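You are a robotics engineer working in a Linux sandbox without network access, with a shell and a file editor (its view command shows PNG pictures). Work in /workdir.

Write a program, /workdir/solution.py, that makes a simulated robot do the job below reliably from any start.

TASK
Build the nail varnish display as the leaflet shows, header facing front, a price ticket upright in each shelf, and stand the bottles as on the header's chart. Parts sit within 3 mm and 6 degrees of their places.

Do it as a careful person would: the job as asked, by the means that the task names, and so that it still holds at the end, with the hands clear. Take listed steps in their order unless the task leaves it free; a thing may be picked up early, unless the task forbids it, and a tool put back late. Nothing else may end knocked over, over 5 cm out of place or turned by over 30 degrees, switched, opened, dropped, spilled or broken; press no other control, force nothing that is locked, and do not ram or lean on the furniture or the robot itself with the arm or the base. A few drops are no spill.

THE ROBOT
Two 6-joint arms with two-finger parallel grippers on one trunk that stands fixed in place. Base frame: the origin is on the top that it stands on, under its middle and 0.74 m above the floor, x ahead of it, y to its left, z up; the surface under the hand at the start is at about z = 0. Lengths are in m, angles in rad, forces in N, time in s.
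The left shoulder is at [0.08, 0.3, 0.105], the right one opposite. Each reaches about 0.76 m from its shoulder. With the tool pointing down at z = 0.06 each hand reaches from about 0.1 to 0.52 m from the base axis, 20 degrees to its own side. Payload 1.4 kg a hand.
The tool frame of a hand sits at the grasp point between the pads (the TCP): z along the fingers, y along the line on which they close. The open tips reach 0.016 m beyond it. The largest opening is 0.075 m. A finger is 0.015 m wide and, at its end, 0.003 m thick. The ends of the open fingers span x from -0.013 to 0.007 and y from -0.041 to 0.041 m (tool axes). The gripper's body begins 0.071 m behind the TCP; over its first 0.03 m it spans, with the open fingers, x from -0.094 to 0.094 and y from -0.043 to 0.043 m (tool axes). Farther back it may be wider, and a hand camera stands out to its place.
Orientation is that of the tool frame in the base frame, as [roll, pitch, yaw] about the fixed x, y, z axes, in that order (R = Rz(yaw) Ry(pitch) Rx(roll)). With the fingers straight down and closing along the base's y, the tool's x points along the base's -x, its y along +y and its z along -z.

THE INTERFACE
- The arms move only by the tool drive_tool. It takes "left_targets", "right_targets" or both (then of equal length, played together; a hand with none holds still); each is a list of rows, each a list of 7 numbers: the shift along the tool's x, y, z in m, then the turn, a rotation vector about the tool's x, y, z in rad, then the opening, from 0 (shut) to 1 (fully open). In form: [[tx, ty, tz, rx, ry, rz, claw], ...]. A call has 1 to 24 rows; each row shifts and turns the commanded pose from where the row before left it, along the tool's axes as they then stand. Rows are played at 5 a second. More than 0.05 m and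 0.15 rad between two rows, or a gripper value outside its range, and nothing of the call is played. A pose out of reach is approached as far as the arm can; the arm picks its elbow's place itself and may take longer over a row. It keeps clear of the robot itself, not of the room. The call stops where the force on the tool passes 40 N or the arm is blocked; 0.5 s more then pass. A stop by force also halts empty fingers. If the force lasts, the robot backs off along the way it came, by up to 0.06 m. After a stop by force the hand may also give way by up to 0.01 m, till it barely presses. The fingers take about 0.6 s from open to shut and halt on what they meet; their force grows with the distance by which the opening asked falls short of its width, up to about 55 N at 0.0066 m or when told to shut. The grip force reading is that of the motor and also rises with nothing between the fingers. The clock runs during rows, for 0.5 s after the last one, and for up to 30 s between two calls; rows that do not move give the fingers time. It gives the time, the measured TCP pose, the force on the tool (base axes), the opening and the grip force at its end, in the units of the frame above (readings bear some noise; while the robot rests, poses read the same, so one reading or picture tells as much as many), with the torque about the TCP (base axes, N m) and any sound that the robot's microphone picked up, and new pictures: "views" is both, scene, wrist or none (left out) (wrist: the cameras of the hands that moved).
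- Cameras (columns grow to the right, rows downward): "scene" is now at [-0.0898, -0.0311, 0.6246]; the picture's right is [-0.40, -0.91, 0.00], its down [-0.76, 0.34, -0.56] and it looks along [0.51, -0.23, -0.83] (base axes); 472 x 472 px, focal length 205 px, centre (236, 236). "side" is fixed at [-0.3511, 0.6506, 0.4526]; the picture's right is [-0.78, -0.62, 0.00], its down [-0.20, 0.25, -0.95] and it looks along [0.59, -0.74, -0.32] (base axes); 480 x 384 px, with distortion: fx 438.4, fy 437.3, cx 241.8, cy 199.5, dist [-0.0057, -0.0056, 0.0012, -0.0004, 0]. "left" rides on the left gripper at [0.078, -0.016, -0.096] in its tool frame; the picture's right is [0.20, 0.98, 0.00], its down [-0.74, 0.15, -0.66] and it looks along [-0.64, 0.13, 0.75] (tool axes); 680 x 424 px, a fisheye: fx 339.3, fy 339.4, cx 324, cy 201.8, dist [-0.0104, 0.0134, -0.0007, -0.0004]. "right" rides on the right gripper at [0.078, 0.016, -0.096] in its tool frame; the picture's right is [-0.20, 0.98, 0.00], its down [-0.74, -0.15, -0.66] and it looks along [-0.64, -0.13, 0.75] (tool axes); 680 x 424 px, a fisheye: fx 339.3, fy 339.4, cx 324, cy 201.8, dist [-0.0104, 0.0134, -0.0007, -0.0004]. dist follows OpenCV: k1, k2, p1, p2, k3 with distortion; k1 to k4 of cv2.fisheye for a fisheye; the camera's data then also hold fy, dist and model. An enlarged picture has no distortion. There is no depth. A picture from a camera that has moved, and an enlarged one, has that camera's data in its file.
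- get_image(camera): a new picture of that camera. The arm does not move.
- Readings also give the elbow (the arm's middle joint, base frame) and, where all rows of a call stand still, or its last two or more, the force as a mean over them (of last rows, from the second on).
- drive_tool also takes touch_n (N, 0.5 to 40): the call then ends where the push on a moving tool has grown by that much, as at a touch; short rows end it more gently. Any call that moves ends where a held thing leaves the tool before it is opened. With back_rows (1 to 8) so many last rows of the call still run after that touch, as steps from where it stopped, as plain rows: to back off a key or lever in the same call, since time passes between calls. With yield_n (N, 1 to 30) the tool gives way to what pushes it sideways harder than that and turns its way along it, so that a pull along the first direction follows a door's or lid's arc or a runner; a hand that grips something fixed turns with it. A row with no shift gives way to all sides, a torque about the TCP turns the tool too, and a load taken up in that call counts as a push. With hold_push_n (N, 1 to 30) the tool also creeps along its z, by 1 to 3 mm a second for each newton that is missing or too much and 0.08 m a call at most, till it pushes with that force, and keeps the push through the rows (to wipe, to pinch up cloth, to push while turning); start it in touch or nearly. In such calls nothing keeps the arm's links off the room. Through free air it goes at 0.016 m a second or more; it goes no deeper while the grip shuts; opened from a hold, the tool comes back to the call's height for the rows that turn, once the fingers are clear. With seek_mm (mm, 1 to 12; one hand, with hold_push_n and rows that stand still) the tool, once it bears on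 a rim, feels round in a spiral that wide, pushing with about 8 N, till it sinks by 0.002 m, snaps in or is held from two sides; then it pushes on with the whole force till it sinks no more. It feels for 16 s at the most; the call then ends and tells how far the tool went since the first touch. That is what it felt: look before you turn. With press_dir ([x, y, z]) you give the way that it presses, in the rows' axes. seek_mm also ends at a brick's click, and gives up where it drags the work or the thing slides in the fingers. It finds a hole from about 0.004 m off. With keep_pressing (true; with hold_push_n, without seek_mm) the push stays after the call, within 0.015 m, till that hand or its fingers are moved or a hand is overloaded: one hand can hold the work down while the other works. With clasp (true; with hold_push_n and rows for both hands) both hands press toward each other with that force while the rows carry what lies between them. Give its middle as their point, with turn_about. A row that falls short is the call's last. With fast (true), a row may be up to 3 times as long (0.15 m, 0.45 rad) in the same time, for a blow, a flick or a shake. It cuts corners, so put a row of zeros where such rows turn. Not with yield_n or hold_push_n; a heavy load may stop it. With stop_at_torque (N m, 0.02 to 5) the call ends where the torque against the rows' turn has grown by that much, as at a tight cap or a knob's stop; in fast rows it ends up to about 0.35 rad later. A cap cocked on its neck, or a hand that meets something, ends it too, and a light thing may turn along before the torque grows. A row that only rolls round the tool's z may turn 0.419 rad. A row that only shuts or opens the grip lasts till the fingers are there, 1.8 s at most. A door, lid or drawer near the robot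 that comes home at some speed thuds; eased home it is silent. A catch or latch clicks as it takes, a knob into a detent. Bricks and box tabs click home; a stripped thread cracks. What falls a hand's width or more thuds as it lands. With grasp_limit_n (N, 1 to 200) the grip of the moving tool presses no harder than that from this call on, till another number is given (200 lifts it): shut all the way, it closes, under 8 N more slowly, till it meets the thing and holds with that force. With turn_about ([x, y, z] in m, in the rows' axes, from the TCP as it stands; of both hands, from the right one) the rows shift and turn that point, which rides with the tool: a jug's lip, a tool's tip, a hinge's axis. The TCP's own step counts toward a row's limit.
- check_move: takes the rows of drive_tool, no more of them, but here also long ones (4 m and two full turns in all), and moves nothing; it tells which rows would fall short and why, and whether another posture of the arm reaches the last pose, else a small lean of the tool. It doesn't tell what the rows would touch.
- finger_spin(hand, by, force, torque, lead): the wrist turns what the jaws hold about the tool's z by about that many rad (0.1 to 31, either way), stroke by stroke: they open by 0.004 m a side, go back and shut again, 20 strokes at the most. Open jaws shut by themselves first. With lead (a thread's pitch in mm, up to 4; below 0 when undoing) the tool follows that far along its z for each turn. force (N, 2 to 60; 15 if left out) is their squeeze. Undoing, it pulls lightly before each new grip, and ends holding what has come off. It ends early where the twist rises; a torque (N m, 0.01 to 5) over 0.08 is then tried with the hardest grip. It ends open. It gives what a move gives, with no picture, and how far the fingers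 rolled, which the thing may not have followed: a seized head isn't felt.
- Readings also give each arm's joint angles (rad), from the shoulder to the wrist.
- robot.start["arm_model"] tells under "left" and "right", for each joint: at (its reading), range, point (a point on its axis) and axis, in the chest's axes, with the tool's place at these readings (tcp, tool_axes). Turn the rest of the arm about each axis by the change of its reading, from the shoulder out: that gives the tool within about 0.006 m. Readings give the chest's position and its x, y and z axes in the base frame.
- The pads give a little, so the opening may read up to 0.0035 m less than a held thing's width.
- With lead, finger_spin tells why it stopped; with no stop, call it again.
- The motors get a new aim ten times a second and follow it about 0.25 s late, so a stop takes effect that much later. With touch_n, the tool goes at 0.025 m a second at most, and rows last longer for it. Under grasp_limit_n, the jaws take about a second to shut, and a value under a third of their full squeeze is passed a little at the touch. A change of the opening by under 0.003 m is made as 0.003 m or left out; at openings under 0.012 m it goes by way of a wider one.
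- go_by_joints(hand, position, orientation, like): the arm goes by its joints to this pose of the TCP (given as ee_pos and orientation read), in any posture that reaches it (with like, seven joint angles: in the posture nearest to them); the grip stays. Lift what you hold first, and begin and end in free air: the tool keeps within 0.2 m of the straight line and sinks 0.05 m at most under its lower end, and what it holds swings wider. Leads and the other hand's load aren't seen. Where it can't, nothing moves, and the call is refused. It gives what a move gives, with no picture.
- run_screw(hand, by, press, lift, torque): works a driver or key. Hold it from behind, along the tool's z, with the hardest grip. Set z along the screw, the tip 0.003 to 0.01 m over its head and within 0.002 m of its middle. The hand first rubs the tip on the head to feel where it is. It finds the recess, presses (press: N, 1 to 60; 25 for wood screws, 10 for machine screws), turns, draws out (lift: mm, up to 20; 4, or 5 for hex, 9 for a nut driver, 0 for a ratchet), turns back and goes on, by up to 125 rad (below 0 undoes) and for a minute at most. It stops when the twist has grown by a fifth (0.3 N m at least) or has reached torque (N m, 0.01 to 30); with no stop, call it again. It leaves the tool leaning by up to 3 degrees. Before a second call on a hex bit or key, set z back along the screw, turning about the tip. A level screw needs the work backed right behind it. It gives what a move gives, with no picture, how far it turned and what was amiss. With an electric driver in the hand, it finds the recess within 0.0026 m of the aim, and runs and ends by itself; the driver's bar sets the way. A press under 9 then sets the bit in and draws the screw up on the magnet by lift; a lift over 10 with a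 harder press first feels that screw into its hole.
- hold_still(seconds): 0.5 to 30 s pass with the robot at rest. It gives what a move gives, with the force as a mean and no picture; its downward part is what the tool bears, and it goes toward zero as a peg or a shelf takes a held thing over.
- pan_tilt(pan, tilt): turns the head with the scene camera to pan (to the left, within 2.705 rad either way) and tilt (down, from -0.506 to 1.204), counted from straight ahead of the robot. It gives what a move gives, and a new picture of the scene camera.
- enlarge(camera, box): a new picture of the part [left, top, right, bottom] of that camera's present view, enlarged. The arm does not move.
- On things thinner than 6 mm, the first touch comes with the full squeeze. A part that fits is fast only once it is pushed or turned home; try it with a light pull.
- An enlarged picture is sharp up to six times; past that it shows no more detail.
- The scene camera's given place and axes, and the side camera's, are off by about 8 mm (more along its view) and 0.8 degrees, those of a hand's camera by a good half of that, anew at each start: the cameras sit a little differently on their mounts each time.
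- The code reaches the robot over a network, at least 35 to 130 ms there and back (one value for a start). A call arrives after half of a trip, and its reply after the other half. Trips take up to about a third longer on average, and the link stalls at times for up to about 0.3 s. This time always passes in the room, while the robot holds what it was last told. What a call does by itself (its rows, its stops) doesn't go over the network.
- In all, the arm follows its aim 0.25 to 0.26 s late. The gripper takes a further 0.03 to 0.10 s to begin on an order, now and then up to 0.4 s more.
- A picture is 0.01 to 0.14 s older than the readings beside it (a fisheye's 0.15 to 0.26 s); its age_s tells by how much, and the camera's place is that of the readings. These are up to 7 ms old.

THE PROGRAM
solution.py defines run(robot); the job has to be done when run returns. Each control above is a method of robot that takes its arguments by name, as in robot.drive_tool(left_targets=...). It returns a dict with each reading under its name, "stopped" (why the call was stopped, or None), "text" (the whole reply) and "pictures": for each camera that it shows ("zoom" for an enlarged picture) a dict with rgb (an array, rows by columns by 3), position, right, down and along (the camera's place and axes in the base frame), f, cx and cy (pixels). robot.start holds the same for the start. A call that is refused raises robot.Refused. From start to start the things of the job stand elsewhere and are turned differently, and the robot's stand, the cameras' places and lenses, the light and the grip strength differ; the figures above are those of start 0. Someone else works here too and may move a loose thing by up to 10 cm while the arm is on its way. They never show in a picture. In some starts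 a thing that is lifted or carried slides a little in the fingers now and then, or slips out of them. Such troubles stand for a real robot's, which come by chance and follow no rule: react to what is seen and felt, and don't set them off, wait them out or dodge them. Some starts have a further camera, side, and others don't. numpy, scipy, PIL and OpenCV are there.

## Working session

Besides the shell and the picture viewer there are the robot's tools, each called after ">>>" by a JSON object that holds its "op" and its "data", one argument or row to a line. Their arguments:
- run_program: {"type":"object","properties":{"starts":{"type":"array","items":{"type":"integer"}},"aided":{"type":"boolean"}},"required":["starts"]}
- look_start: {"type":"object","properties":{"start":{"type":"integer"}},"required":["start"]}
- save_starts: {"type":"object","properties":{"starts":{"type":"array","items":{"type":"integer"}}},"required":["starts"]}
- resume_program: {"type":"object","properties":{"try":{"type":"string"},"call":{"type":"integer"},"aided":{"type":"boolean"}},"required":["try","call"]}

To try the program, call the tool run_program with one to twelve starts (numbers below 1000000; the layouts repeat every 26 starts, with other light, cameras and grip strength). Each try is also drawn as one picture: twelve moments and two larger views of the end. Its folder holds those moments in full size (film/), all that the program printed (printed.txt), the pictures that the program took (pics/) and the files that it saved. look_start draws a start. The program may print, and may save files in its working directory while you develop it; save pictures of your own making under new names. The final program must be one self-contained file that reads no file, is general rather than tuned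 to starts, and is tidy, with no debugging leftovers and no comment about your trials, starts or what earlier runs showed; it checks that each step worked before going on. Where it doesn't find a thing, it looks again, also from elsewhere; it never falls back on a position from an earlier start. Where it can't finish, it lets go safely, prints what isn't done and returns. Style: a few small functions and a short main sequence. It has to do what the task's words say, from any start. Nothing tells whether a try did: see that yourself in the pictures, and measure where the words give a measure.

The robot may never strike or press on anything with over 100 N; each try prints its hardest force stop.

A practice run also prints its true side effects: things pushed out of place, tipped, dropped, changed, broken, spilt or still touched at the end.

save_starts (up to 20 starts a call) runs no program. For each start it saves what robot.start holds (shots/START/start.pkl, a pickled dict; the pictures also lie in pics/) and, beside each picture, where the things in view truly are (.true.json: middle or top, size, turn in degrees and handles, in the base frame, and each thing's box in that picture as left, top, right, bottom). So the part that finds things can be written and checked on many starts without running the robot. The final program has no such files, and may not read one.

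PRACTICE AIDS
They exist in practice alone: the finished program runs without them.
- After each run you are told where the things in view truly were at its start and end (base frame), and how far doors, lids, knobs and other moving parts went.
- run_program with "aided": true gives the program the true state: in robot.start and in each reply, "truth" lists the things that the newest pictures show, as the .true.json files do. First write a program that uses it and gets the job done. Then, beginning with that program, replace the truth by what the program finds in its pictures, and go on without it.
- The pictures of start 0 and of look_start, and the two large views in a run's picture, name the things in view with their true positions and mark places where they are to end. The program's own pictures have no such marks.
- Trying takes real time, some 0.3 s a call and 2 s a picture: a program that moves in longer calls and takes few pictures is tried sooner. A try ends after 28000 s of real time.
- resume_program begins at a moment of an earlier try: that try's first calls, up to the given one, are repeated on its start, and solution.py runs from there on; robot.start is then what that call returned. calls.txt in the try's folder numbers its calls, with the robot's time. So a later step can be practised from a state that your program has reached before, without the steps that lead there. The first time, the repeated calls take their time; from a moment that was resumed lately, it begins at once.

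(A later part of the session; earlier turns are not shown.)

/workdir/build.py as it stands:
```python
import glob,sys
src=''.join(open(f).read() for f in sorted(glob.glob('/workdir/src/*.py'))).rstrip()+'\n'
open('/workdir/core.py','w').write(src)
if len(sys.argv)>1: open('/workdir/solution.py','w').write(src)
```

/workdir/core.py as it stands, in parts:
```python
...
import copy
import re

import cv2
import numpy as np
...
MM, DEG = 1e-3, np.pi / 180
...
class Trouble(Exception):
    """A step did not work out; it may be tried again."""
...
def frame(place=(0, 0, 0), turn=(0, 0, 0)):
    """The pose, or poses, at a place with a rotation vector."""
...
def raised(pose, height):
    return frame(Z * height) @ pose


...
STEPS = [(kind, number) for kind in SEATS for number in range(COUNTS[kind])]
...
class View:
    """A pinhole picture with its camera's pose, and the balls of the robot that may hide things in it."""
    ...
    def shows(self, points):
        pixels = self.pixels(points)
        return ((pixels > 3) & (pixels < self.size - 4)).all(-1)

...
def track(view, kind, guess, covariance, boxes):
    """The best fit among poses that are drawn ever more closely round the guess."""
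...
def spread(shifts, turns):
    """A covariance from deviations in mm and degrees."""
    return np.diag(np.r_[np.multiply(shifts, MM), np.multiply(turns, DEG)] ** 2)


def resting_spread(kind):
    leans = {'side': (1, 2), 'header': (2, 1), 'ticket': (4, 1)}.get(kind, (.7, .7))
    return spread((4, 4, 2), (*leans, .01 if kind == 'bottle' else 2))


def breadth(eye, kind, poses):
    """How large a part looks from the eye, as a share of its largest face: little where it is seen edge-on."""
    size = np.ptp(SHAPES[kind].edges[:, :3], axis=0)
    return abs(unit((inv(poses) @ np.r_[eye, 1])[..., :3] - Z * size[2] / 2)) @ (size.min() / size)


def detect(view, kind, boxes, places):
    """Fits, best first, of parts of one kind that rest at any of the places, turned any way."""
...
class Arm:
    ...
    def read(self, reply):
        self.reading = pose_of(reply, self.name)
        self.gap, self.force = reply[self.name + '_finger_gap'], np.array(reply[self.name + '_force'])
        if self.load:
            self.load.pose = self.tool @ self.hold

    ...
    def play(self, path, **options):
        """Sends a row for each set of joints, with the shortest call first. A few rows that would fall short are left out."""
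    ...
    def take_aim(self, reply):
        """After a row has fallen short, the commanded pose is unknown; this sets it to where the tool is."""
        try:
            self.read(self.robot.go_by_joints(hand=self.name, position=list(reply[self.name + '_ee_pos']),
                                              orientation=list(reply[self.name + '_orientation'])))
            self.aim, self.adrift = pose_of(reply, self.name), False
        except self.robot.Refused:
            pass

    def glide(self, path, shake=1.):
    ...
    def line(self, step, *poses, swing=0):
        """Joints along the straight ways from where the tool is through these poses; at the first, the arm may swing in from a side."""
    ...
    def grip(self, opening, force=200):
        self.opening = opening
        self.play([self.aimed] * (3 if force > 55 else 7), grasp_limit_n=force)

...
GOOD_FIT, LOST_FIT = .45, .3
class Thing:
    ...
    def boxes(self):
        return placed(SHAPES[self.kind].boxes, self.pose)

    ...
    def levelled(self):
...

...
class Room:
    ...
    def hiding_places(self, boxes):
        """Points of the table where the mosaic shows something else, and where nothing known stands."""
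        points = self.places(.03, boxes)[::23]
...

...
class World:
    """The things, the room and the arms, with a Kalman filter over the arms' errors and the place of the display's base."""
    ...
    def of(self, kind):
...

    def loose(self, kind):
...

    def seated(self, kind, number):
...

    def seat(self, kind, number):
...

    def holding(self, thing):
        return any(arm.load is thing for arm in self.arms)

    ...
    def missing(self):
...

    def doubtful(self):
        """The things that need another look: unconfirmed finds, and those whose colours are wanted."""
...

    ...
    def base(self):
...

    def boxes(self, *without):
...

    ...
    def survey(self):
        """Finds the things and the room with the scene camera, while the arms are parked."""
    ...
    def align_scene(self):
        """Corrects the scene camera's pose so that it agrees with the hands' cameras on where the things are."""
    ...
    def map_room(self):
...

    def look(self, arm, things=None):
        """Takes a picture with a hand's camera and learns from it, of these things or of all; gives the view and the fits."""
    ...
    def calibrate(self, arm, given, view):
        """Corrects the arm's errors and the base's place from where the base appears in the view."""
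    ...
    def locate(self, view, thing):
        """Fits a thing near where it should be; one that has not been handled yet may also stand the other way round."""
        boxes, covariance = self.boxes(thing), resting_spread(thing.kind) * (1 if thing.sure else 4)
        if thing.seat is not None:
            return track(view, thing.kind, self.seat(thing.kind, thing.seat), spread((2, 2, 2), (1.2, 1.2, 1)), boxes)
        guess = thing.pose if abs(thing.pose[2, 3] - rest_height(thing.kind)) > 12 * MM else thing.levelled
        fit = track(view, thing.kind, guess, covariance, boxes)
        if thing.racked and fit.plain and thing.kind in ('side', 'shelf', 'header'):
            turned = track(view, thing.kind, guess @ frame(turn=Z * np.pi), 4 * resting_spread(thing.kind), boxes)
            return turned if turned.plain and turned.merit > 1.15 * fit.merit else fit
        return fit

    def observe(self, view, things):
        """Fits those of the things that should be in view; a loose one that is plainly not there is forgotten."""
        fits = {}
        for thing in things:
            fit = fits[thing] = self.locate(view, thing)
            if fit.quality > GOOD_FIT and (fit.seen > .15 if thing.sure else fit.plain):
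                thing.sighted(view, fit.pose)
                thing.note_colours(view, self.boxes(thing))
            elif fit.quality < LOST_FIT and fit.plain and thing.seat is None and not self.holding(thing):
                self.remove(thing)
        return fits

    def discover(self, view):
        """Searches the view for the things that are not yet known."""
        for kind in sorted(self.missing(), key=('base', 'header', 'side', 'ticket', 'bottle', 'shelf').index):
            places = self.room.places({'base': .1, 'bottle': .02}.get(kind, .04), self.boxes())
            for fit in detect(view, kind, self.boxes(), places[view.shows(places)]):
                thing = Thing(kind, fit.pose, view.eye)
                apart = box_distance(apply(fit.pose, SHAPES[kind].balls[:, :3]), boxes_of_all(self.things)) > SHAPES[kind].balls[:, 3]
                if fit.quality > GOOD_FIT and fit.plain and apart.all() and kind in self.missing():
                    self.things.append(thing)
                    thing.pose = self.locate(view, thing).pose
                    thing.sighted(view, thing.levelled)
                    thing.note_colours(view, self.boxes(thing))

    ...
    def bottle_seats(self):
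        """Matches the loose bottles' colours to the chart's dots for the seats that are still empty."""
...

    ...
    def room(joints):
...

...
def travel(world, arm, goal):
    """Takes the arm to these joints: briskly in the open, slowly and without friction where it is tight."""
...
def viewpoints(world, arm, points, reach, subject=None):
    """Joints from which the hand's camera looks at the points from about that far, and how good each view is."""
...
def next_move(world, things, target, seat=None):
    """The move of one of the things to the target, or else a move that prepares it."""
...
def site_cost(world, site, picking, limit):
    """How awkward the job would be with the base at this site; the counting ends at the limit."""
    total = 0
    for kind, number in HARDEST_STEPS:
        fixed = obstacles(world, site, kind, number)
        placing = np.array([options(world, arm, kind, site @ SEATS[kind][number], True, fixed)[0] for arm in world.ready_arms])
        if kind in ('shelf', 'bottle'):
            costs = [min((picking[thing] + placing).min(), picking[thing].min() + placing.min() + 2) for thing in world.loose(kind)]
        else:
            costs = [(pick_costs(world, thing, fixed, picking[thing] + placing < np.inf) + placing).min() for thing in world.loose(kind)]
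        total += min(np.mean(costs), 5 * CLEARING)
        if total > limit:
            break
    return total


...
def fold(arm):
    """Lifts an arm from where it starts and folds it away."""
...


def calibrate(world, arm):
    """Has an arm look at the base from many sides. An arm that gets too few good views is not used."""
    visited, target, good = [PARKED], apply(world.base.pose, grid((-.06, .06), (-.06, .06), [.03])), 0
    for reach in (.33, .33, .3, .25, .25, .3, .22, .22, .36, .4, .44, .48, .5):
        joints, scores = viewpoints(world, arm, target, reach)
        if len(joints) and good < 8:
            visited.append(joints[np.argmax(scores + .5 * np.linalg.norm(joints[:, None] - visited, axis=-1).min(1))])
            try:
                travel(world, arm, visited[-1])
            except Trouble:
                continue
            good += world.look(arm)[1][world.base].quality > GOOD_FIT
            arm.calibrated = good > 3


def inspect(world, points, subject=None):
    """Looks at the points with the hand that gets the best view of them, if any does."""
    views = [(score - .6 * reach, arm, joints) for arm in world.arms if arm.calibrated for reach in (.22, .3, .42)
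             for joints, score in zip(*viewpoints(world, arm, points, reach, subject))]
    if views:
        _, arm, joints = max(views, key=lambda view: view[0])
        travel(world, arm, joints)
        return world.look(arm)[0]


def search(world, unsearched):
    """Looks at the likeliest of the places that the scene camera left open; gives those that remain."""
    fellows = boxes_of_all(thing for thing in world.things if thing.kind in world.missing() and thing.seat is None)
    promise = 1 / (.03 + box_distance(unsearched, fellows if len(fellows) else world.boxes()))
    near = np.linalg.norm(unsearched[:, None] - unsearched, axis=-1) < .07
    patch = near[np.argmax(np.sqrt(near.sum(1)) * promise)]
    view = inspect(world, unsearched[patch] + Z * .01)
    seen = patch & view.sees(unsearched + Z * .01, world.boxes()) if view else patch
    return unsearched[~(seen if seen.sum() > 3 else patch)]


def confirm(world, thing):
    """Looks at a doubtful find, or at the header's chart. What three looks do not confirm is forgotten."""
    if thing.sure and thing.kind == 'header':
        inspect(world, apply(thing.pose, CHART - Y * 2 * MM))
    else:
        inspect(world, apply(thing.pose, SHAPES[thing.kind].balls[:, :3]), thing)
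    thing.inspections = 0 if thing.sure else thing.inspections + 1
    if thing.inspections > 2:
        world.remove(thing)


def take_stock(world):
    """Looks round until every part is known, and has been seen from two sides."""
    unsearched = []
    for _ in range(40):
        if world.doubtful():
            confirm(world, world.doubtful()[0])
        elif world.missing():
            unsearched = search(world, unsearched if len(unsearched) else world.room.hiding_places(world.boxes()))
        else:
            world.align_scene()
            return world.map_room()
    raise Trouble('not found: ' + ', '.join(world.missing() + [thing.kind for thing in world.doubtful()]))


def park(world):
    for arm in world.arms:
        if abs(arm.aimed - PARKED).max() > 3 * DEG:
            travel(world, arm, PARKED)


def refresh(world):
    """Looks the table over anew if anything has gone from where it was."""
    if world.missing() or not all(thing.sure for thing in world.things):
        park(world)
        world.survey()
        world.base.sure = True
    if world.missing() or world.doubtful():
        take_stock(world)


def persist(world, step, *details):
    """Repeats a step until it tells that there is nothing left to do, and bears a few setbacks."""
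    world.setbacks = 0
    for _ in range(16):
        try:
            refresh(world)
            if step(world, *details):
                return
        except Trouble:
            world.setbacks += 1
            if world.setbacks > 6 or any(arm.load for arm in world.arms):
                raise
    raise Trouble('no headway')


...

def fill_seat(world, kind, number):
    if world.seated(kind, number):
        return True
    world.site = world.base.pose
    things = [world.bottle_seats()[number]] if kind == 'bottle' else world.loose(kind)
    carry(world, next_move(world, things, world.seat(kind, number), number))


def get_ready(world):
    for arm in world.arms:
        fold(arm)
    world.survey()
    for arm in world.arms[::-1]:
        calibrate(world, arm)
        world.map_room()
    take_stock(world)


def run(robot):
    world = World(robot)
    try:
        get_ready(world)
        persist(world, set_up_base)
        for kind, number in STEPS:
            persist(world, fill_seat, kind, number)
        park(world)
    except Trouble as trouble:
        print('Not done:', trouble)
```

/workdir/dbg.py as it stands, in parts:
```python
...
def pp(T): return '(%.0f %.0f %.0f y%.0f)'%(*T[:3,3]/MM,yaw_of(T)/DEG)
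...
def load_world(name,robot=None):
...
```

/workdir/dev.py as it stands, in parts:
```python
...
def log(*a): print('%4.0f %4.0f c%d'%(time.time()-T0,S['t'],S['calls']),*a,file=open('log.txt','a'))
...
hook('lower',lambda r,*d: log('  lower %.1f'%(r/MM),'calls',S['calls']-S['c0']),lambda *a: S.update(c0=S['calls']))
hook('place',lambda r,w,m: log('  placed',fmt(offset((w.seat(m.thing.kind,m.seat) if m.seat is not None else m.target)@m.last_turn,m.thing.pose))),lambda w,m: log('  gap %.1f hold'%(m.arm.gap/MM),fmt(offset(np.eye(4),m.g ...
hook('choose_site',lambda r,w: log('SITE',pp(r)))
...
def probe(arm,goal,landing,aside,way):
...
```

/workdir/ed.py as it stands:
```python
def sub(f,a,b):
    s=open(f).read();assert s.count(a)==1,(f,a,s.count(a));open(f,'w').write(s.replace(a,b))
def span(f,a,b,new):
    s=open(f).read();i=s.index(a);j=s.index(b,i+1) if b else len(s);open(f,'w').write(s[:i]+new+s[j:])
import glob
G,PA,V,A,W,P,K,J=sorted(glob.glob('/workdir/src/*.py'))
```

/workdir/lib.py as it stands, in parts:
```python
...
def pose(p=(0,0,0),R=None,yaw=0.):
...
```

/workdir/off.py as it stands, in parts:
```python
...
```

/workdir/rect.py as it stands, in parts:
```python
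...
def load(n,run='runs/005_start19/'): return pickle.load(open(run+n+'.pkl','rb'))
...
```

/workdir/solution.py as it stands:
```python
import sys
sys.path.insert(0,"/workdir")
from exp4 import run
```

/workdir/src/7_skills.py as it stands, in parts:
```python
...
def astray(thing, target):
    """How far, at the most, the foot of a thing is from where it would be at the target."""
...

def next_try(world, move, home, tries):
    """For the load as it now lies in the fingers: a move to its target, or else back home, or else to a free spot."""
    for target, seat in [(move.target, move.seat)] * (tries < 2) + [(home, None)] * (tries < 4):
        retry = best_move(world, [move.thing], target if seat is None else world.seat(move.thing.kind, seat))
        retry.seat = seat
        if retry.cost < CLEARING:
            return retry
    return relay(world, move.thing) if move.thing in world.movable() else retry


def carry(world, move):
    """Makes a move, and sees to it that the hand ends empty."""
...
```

View /workdir/pics/a.png

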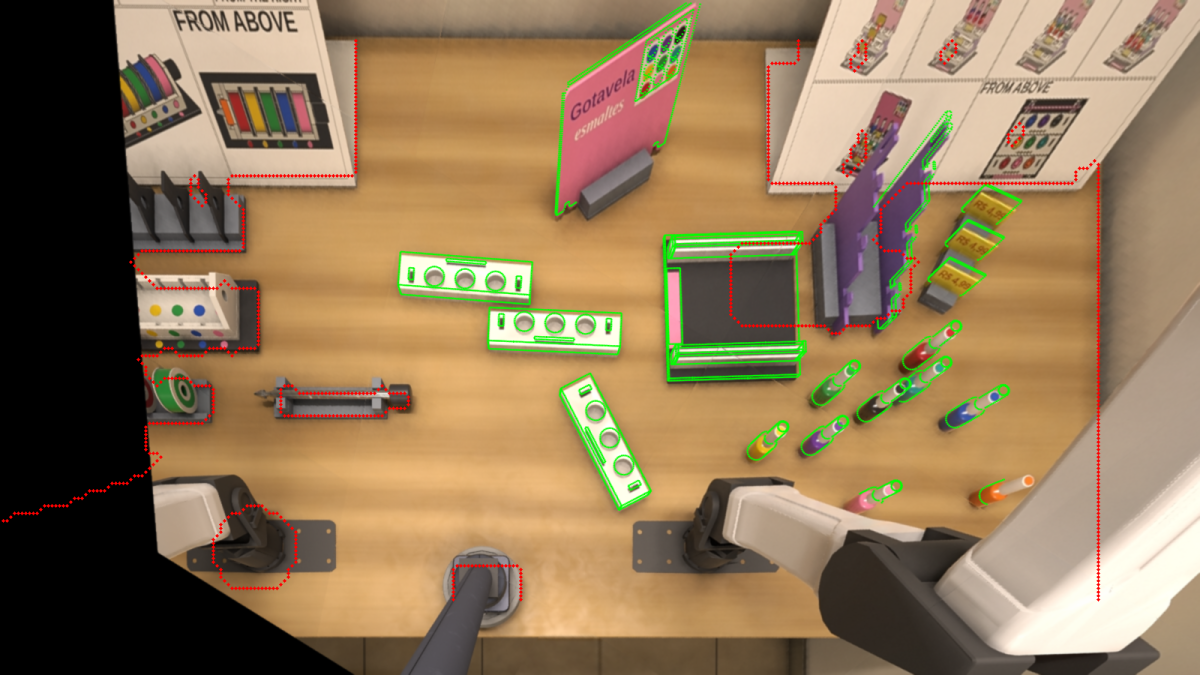

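View /workdir/pics/b.png

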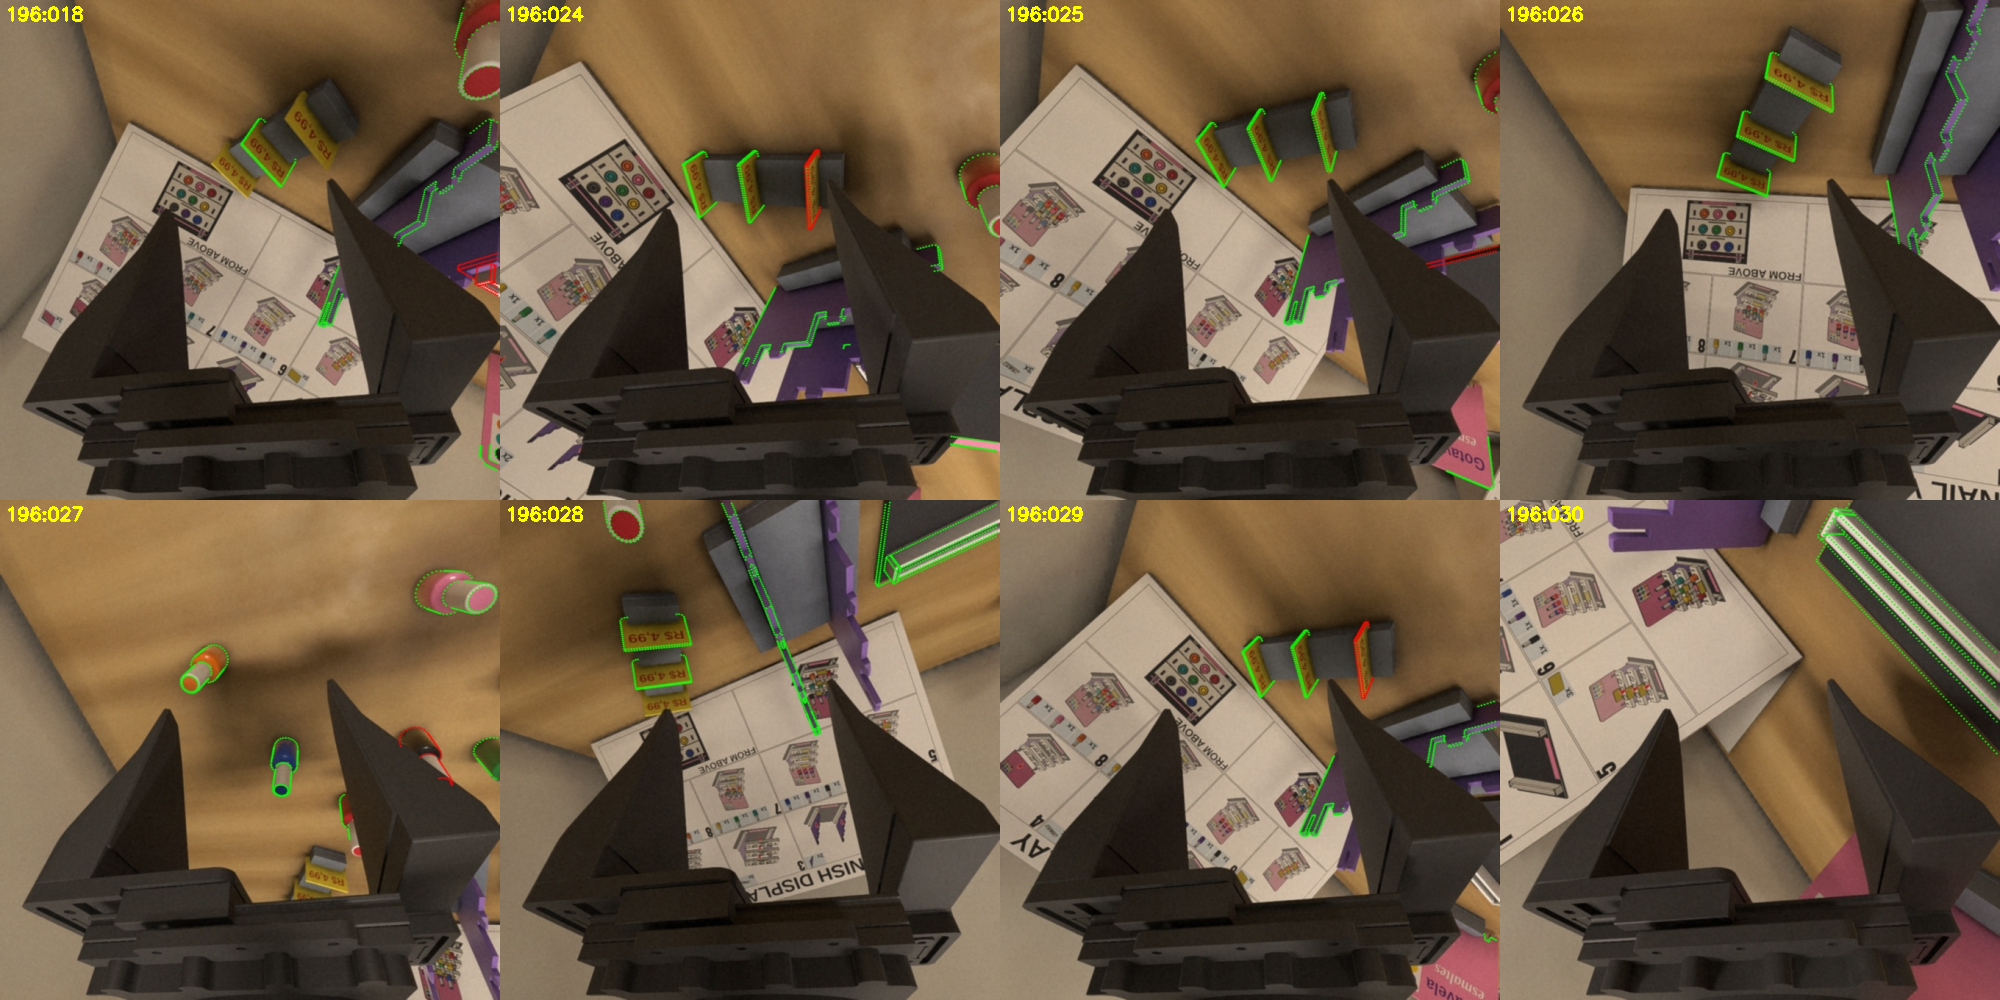

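```bash
cd /workdir && export OMP_NUM_THREADS=1 && head -3 runs/030_start196/log.txt | cut -c1-200; cat > t45.py <<'E'
from dbg import *
w=load_world('runs/030_start196/w134.pkl');v=w.room.view
print([pp(t.pose) for t in w.of('side')])
import json
print([ (t['name'],t['centre'],t['yaw']) for t in pickle.load(open('runs/030_start196/looks/002.pkl','rb'))['truth'] if 'side' in t['name']])
places=w.room.places(.04,w.boxes())
s=w.of('side')[0];g=s.levelled@frame(X*.056)
for g in (s.levelled@frame(X*.056),s.levelled@frame(-X*.056)):
    print(pp(g),np.linalg.norm(places[:,:2]-g[:2,3],axis=1).min())
    f=track(v,'side',g,resting_spread('side')*4,w.boxes());print(pp(f.pose),f.quality,f.seen,f.plain,breadth(v.eye,'side',f.pose))
for f in detect(v,'side',w.boxes(),places[v.shows(places)])[:4]: print(pp(f.pose),'%.2f %.2f'%(f.quality,f.seen),f.plain)
for n in range(2,18):
    L=pickle.load(open('runs/030_start196/looks/%03d.pkl'%n,'rb'));rgb=cv2.imdecode(L['rgb'],1)
    v=View(rgb,L['pose'],np.array([[L['focal'],0,L['centre'][0]],[0,0,L['centre'][1]]]),L['balls'])
    g=s.levelled@frame(X*.056);f=track(v,'side',g,resting_spread('side')*4,w.boxes());print(n,pp(f.pose),'%.2f %.2f'%(f.quality,f.seen),f.plain,'%.2f'%breadth(v.eye,'side',f.pose))
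E
python3 t45.py
```

```text
  60   17 c19 survey missing ['side', 'bottle']
  72   39 c24 look 002 right ba:0.73/0.94 
  78   46 c29 look 003 right ba:0.75/1.00 
['(435 -515 5 y-86)']
[('purple stepped side', [0.418, -0.464, 0.062], -87.0), ('purple stepped side', [0.421, -0.52, 0.062], -87.0)]
(438 -570 6 y-86) 0.0019889754625513445
(438 -568 6 y-84) 0.011039991234933213 0.9362637362637363 True 0.6969551124924073
(431 -459 6 y-86) 0.029453938187468217
(419 -450 5 y-88) 0.49959388375273617 1.0 True 0.5887689791862161
(544 -537 6 y52) 0.57 0.61 False
(520 -518 6 y53) 0.53 0.52 False
(532 -528 6 y52) 0.51 0.69 False
(535 -546 6 y58) 0.32 0.43 False
2 (444 -575 9 y-93) 0.04 0.71 False 0.12
3 (441 -540 -1 y-85) 0.26 0.20 False 0.70
4 (438 -570 6 y-86) 0.00 0.00 False 0.50
5 (449 -544 1 y-81) 0.18 0.22 False 0.76
6 (445 -562 1 y-83) 0.26 0.16 False 0.97
7 (442 -572 6 y-89) 0.04 0.81 True 0.67
8 (448 -541 -1 y-86) 0.50 0.38 False 0.76
9 (438 -570 6 y-86) 0.63 0.04 False 0.68
10 (439 -547 -1 y-82) 0.28 0.21 False 0.86
11 (445 -536 -2 y-85) 0.55 0.29 False 0.74
12 (447 -547 -2 y-84) 0.50 0.24 False 0.88
13 (445 -553 -2 y-85) 0.55 0.26 False 0.95
14 (445 -551 -2 y-84) 0.48 0.24 False 0.96
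15 (456 -556 4 y-85) 0.18 0.20 False 0.86
16 (437 -568 2 y-85) 0.27 0.21 False 0.98
17 (451 -558 3 y-82) 0.15 0.45 False 0.90
```

```bash
cd /workdir && export OMP_NUM_THREADS=1 && grep -E "SITE|MOVE (he|ba)|TROUBLE|PRINT" runs/030_start185/log.txt | cut -c1-170; tail -22 runs/030_start185/log.txt | cut -c1-170; grep -n "^39[3-9]\|^40[0-9]" runs/030_start185/joints.txt 2>/dev/null | cut -c1-200 | head; cat t38.py
```

```text
 463  169 c100 SITE (322 134 0 y-119)
 536  253 c138 MOVE base None left 2.6 (359 115 0 y-90) -> (322 134 0 y-119) pad(-70 0 17) w14 tilt 0
 570  287 c162 SITE (346 132 0 y-114)
 909  623 c392 MOVE header 0 right 4.4 (508 297 6 y-113) -> (408 103 90 y-114) pad(68 0 115) w3 tilt 70
 936  660 c415 TROUBLE in grab the fingers missed the header
 936  660 c415 TROUBLE in next_move the header cannot be brought to its place
 936  660 c415 TROUBLE in next_move the header cannot be brought to its place
 936  660 c415 TROUBLE in next_move the header cannot be brought to its place
 937  660 c415 TROUBLE in next_move the header cannot be brought to its place
 937  660 c415 TROUBLE in next_move the header cannot be brought to its place
 937  660 c415 TROUBLE in next_move the header cannot be brought to its place
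 937  660 c415 PRINT Not done: the header cannot be brought to its place
 846  561 c348 MOVE shelf 2 left 1.7 (175 303 1 y101) -> (378 117 86 y-114) pad(-20 0 12) w43 tilt 0
 853  571 c355 look 055 left ba:0.57/0.40 sh:0.89/0.84 
 866  588 c368 look 056 left ba:0.57/0.29 sh*:0.81/0.71 si0:0.63/0.16 
 866  588 c368   gap 42.4 hold 1.3 -0.5 -0.2 0.1 -0.4 -0.5
 878  599 c373 look 057 left ba:0.61/0.09 sh*:0.76/0.72 si0:0.88/0.10 
 889  608 c380 look 058 left ba:0.61/0.09 sh*:0.77/0.72 si0:0.80/0.10 
 900  616 c384   lower 1.5 calls 4 -0.1 0.8 1.5 0.1 -0.2 0.2
 902  616 c385 look 059 left ba:0.62/0.09 sh*:0.76/0.72 si0:0.78/0.06 
 909  623 c392 look 060 left ba:0.62/0.08 sh2:0.83/0.84 
 909  623 c392   placed -0.6 0.9 0.9 0.1 -0.2 0.3
 909  623 c392 CHECKPOINT
 909  623 c392 MOVE header 0 right 4.4 (508 297 6 y-113) -> (408 103 90 y-114) pad(68 0 115) w3 tilt 70
 921  642 c403 look 061 right he:0.64/0.56 
 936  660 c415 TROUBLE in grab the fingers missed the header
 936  660 c415 TROUBLE in next_move the header cannot be brought to its place
 936  660 c415 TROUBLE in next_move the header cannot be brought to its place
 936  660 c415 TROUBLE in next_move the header cannot be brought to its place
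 937  660 c415 TROUBLE in next_move the header cannot be brought to its place
 937  660 c415 TROUBLE in next_move the header cannot be brought to its place
 937  660 c415 TROUBLE in next_move the header cannot be brought to its place
 937  660 c415 PRINT Not done: the header cannot be brought to its place
 937  660 c415 CHECKPOINT
from off import *
ims=[]
for s in map(int,sys.argv[1:]):
    w=offline(s);im=roomview(w);v=w.room.view
    for a in w.arms: cv2.circle(im,tuple(v.pixels(a.shoulder[:3,3]*[1,1,0]).astype(int).tolist()),12,(255,0,0),-1)
    u=v.pixels(apply(w.base.pose,[(0,0,0),(0,-.13,0)])).astype(int);cv2.arrowedLine(im,tuple(u[0].tolist()),tuple(u[1].tolist()),(255,255,0),4)
    h=w.of('header')[0];u=v.pixels(apply(h.pose,[(0,0,0),(0,-.08,0)])).astype(int);cv2.arrowedLine(im,tuple(u[0].tolist()),tuple(u[1].tolist()),(255,255,0),4)
    cv2.putText(im,str(s),(20,120),0,3,(255,255,255),6)
    ims.append(cv2.resize(im[50:850,100:1500],None,fx=.55,fy=.55,interpolation=cv2.INTER_AREA))
    print(s,pp(w.base.pose),pp(h.pose))
cv2.imwrite('pics/a.png',stack(ims,2))
```

```bash
cd /workdir && export OMP_NUM_THREADS=1 && cat > e1.py <<'E'
from ed import *
# wider search for the parts that hide the table round them
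sub(W,"places = self.room.places({'base': .1, 'bottle': .02}.get(kind, .04), self.boxes())",
      "reach = {'base': .1, 'side': .08, 'header': .06, 'bottle': .02}.get(kind, .04) * (1 + self.setbacks / 2)\n            places = self.room.places(reach, self.boxes())")
# a seated thing that is seen elsewhere is loose again
sub(W,"""            return track(view, thing.kind, self.seat(thing.kind, thing.seat), spread((2, 2, 2), (1.2, 1.2, 1)), boxes)
""","""            fit = track(view, thing.kind, self.seat(thing.kind, thing.seat), spread((2, 2, 2), (1.2, 1.2, 1)), boxes)
            wide = fit if thing.sure else track(view, thing.kind, thing.pose, spread((4, 4, 7), (4, 4, 2)), boxes)
            return wide if wide.quality > fit.quality + .2 else fit
""")
sub(W,"""    def holding(self, thing):""","""    def empty_seats(self):
        return [step for step in STEPS if not self.seated(*step)]

    def holding(self, thing):""")
sub(P,"""for thing in world.loose(kind)]
        total += min(""","""for thing in world.loose(kind)]
            costs += 2 * np.maximum(np.array(costs) - 2.5, 0)  # these parts cannot be put aside for a better grasp
        total += min(""")
span(J,"def inspect(","def search(",'''def inspect(world, points, subject=None):
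    """Looks at the points from the best place that a hand can get to, if there is any."""
    views = [(score - .6 * reach, arm, joints) for arm in world.ready_arms for reach in (.22, .3, .42)
             for joints, score in zip(*viewpoints(world, arm, points, reach, subject))]
    for _, arm, joints in sorted(views, key=lambda view: -view[0])[:45:15]:
        with suppress(Trouble):
            travel(world, arm, joints)
            return world.look(arm)[0]


''')
sub(J,"""            try:
                travel(world, arm, visited[-1])
            except Trouble:
                continue
            good += world.look(arm)[1][world.base].quality > GOOD_FIT
""","""            with suppress(Trouble):
                travel(world, arm, visited[-1])
                good += world.look(arm)[1][world.base].quality > GOOD_FIT
""")
sub(G,"import re\n","import re\nfrom contextlib import suppress\n")
sub(A,"""        try:
            self.read(self.robot.go_by_joints(""","""        with suppress(self.robot.Refused):
            self.read(self.robot.go_by_joints(""")
sub(A,"""        except self.robot.Refused:
            pass
""","")
sub(J,"    if thing.inspections > 2:\n","    if thing.inspections > 2 and thing is not world.base:\n")
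span(J,"def take_stock(","def park(",'''def take_stock(world):
    """Looks round until every part is known, and has been seen from two sides."""
    unsearched = []
    for _ in range(25):
        if world.doubtful():
            confirm(world, world.doubtful()[0])
        elif world.missing():
            unsearched = search(world, unsearched if len(unsearched) else world.room.hiding_places(world.boxes()))
    world.align_scene()
    world.map_room()


''')
span(J,"def refresh(","def persist(",'''def refresh(world):
    """Looks the table over anew if anything has gone from where it was."""
    if world.missing() or not all(thing.sure for thing in world.things if thing.seat is None):
        park(world)
        world.survey()
        world.base.sure = True
    if world.missing() or world.doubtful():
        take_stock(world)
    if world.missing() or world.doubtful():
        raise Trouble('not found: ' + ', '.join(world.missing() + [thing.kind for thing in world.doubtful()]))


''')
span(J,"def fill_seat(",None,'''def fill_seat(world, kind, number):
    thing = world.seated(kind, number)
    if thing and astray(thing, world.seat(kind, number)) < 6 * MM:
        return True
    if thing:
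        thing.seat = None
    world.site = world.base.pose
    things = [thing] if thing else [world.bottle_seats()[number]] if kind == 'bottle' else world.loose(kind)
    carry(world, next_move(world, things, world.seat(kind, number), number))


def get_ready(world):
    """Folds the arms away, surveys the table, calibrates the arms on the base, and finds the other parts."""
    for arm in world.arms:
        fold(arm)
    world.survey()
    for pan in (-.2, -.6, .2):
        if not world.of('base'):
            world.robot.pan_tilt(pan=pan, tilt=1.)
            world.survey()
    if not world.of('base'):
        raise Trouble('not found: base')
    for arm in world.arms[::-1]:
        calibrate(world, arm)
        world.map_room()
    take_stock(world)


def withdraw(world):
    """Empties the hands and folds the arms away, as far as that can be done safely."""
    for arm in world.arms:
        with suppress(Trouble):
            let_go(arm)
    with suppress(Trouble):
        park(world)


def run(robot):
    world = World(robot)
    try:
        get_ready(world)
        persist(world, set_up_base)
        for kind, number in STEPS:
            persist(world, fill_seat, kind, number)
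    except (Trouble, robot.Refused) as trouble:
        print('Stopped:', trouble)
    withdraw(world)
    if world.empty_seats():
        print('Not done:', ', '.join(f'{kind} {number + 1}' for kind, number in world.empty_seats()))
''')
sub(K,"def next_try(",'''def let_go(arm):
    """Lowers a load that cannot be placed until it rests on something, and opens the fingers."""
    if arm.load:
        with suppress(Trouble):
            arm.play(arm.line(8 * MM, raised(arm.tool, -arm.load.pose[2, 3] - 20 * MM)), touch_n=12)
        arm.load = None
        arm.grip(arm.pinch[1])


def next_try(''')
E
python3 e1.py && python3 build.py && sed -n '/^def place/,/^def release/p' src/7_skills.py
```

```text
def place(world, move):
    """Brings the load to its target and lets go once it is seen to be in."""
    arm, thing, grasps = move.arm, move.thing, GRASPS[move.thing.kind]

    def tool(level, way):
        return target @ frame(Z * level - Y * grasps.shy) @ slanted(way) @ move.last_turn @ inv(arm.hold)

    def ease(way):
        joints = arm.solve(np.array([tool(0, way), tool(grasps.hover, way)]))
        return min(arm.leeway(joints).min() / 5, clearance(world, arm, joints, arm.gap, world.boxes(thing)).min())

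    target, fitted = move.target, move.seat is not None or len(SHAPES[thing.kind].holder)
    way = max((-1, 1), key=ease) if thing.kind == 'ticket' else 0
    travel(world, arm, arm.solve(tool(grasps.hover, way)))
    swing = max((-1, 1), key=lambda side: clearance(world, arm, arm.aimed + side * SWING[0], arm.gap, world.boxes(thing), True))
    for _ in range(4):
        target = sight(world, move)
        if arm.leeway(arm.solve(tool(grasps.hover, way))) < -.5 * DEG:
            raise Trouble(f'the {thing.kind} has slid too far in the fingers')
        arm.settle(tool(grasps.hover, way), (1.5 if fitted else 3) * MM, swing)
        if lower(world, move, way, swing) < (4 if fitted else 8) * MM:
            target = sight(world, move)
            if astray(thing, target @ slanted(way) @ move.last_turn) < 5 * MM or not fitted:
                break
        arm.glide(arm.line(3 * MM, raised(arm.tool, 8 * MM), tool(grasps.hover, way)))
    else:
        raise Trouble(f'the {thing.kind} does not go in')
    arm.glide([arm.joints] * 2, 0)
    release(arm, move)
    thing.seat, thing.vagueness = move.seat, np.inf
    world.look(arm, [thing])


def release(arm, move):
```

```bash
cd /workdir && export OMP_NUM_THREADS=1 && cat > e1.py <<'E'
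from ed import *
sub(K,"""    thing.seat, thing.vagueness = move.seat, np.inf
    world.look(arm, [thing])
""","""    thing.seat, thing.vagueness, thing.pose = move.seat, np.inf, thing.pose if move.seat is None else target
    fit = world.look(arm, [thing])[1][thing]
    thing.sure = fit.quality > LOST_FIT or fit.seen < .15
""")
sub(W,"(fit.seen > .15 if thing.sure else fit.plain)","(fit.seen > .15 if thing.sure or thing.seat is not None else fit.plain)")
sub(J,"""    with suppress(Trouble):
        park(world)
""","""    with suppress(Trouble):
        if world.room:
            park(world)
""")
sub('dev.py',"(w.seat(m.thing.kind,m.seat) if m.seat is not None else m.target)@m.last_turn","(w.seat(m.thing.kind,m.seat) if m.seat is not None else m.target@m.last_turn)")
E
python3 e1.py && python3 build.py && python3 - <<'E'
import glob,re,collections
D=collections.defaultdict(list)
for f in glob.glob('runs/0[23][0-9]*/log.txt'):
    L=open(f).read().splitlines()
    for a,b in zip(L,L[1:]):
        if ' placed ' in b and ' look ' in a:
            m=re.findall(r'(si|sh|he|ti|bo)\d:([\d.]+)/([\d.]+)',a)
            if m: D[m[-1][0]].append((float(m[-1][1]),float(m[-1][2])))
            else: D['none'].append((0,0))
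for k,v in D.items(): print(k,len(v),sorted(v)[:6],sorted(x[1] for x in v)[:4])
E
cat t5.py | head -40
```

```text
none 9 [(0, 0), (0, 0), (0, 0), (0, 0), (0, 0), (0, 0)] [0, 0, 0, 0]
si 24 [(0.36, 0.7), (0.37, 0.72), (0.4, 0.67), (0.42, 0.68), (0.46, 0.69), (0.49, 0.63)] [0.62, 0.63, 0.64, 0.64]
sh 36 [(0.74, 0.88), (0.74, 0.95), (0.74, 1.0), (0.76, 1.0), (0.79, 0.98), (0.8, 0.77)] [0.77, 0.82, 0.82, 0.82]
he 9 [(0.56, 0.79), (0.59, 0.76), (0.59, 0.82), (0.62, 0.67), (0.63, 0.8), (0.69, 0.81)] [0.67, 0.73, 0.76, 0.79]
ti 33 [(0.43, 0.65), (0.44, 0.68), (0.48, 0.67), (0.5, 0.52), (0.52, 0.7), (0.55, 0.66)] [0.49, 0.51, 0.52, 0.62]
bo 70 [(0.54, 0.83), (0.57, 0.76), (0.59, 0.85), (0.6, 0.81), (0.62, 0.71), (0.62, 0.82)] [0.15, 0.23, 0.62, 0.7]
from dbg import *
from types import SimpleNamespace as NS
# dry run of calibrate with a fake robot (no pictures)
class Fake:
    def __init__(s,w): s.w=w;s.rows=0
    def check_move(s,**k): return dict(text="")
    def drive_tool(s,**k):
        n=[x for x in k if 'targets' in x][0];name=n.split('_')[0];a=[a for a in s.w.arms if a.name==name][0];R=np.array(k[n]);s.rows+=len(R)
        assert np.linalg.norm(R[:,:3],axis=1).max()<.05 and np.linalg.norm(R[:,3:6],axis=1).max()<.15,(np.linalg.norm(R[:,:3],axis=1).max(),np.linalg.norm(R[:,3:6],axis=1).max())
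        T=a.aim
        for r in R: T=T@twist(r[:6])
        return {name+"_ee_pos":T[:3,3],name+'_orientation':Rotation.from_matrix(T[:3,:3]).as_euler('xyz'),name+'_finger_gap':a.opening,name+'_force':[0,0,0],'stopped':None,'text':''}
if __name__=='__main__':
  for f in sys.argv[1:]:
    w=load_world(f);r=Fake(w)
    for a in w.arms: a.robot=r;a.play([a.aimed]*0+list(between(a.aimed,PARKED,.01)))
    def look(arm): print('   ',arm.name,(arm.joints/DEG).round(),r.rows,'%.1f'%(time.time()-t0));return None,{w.base:NS(quality=1)}
    w.look=look;t0=time.time()
    for a in w.arms[::-1]:
        try: calibrate(w,a)
        except Trouble as e: print(e)
```

```bash
cd /workdir && export OMP_NUM_THREADS=1 && cat > build.py <<'E'
import glob,sys
src=''.join(open(f).read() for f in sorted(glob.glob('/workdir/src/*.py'))).rstrip()+'\n'
open('/workdir/core.py','w').write(src)
if len(sys.argv)>1: open('/workdir/solution.py','w').write(''.join(l for l in src.splitlines(True) if 'probe(' not in l))
E
sed -i 's/+2400:/+3300:/' dev.py; python3 build.py; cat > t45.py <<'E'
from dbg import *
w=load_world('runs/030_start196/w134.pkl');v=w.room.view;t=time.time()
w.discover(v);print(w.missing(),[pp(t.pose) for t in w.of('side')],time.time()-t)
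E
python3 t45.py; timeout 400 python3 dry.py 3 14; printf 'import sys\nsys.path.insert(0,"/workdir")\nfrom dev import *\ndef run(robot): dev_run(robot)\n' > solution.py
```

```text
[] ['(435 -515 5 y-86)', '(426 -457 6 y-87)'] 2.1460742950439453
3 ok (342 126 0 y-105) moves 21 rows 3897 105+16s ['shelf None left 2.1', 'base None left 2.6', 'shelf None left 1.4'] []
14 ok (392 -305 0 y-74) moves 20 rows 3722 174+12s ['shelf None left 2.1', 'base None right 3.2', 'ticket 2 right 4.1'] []
```

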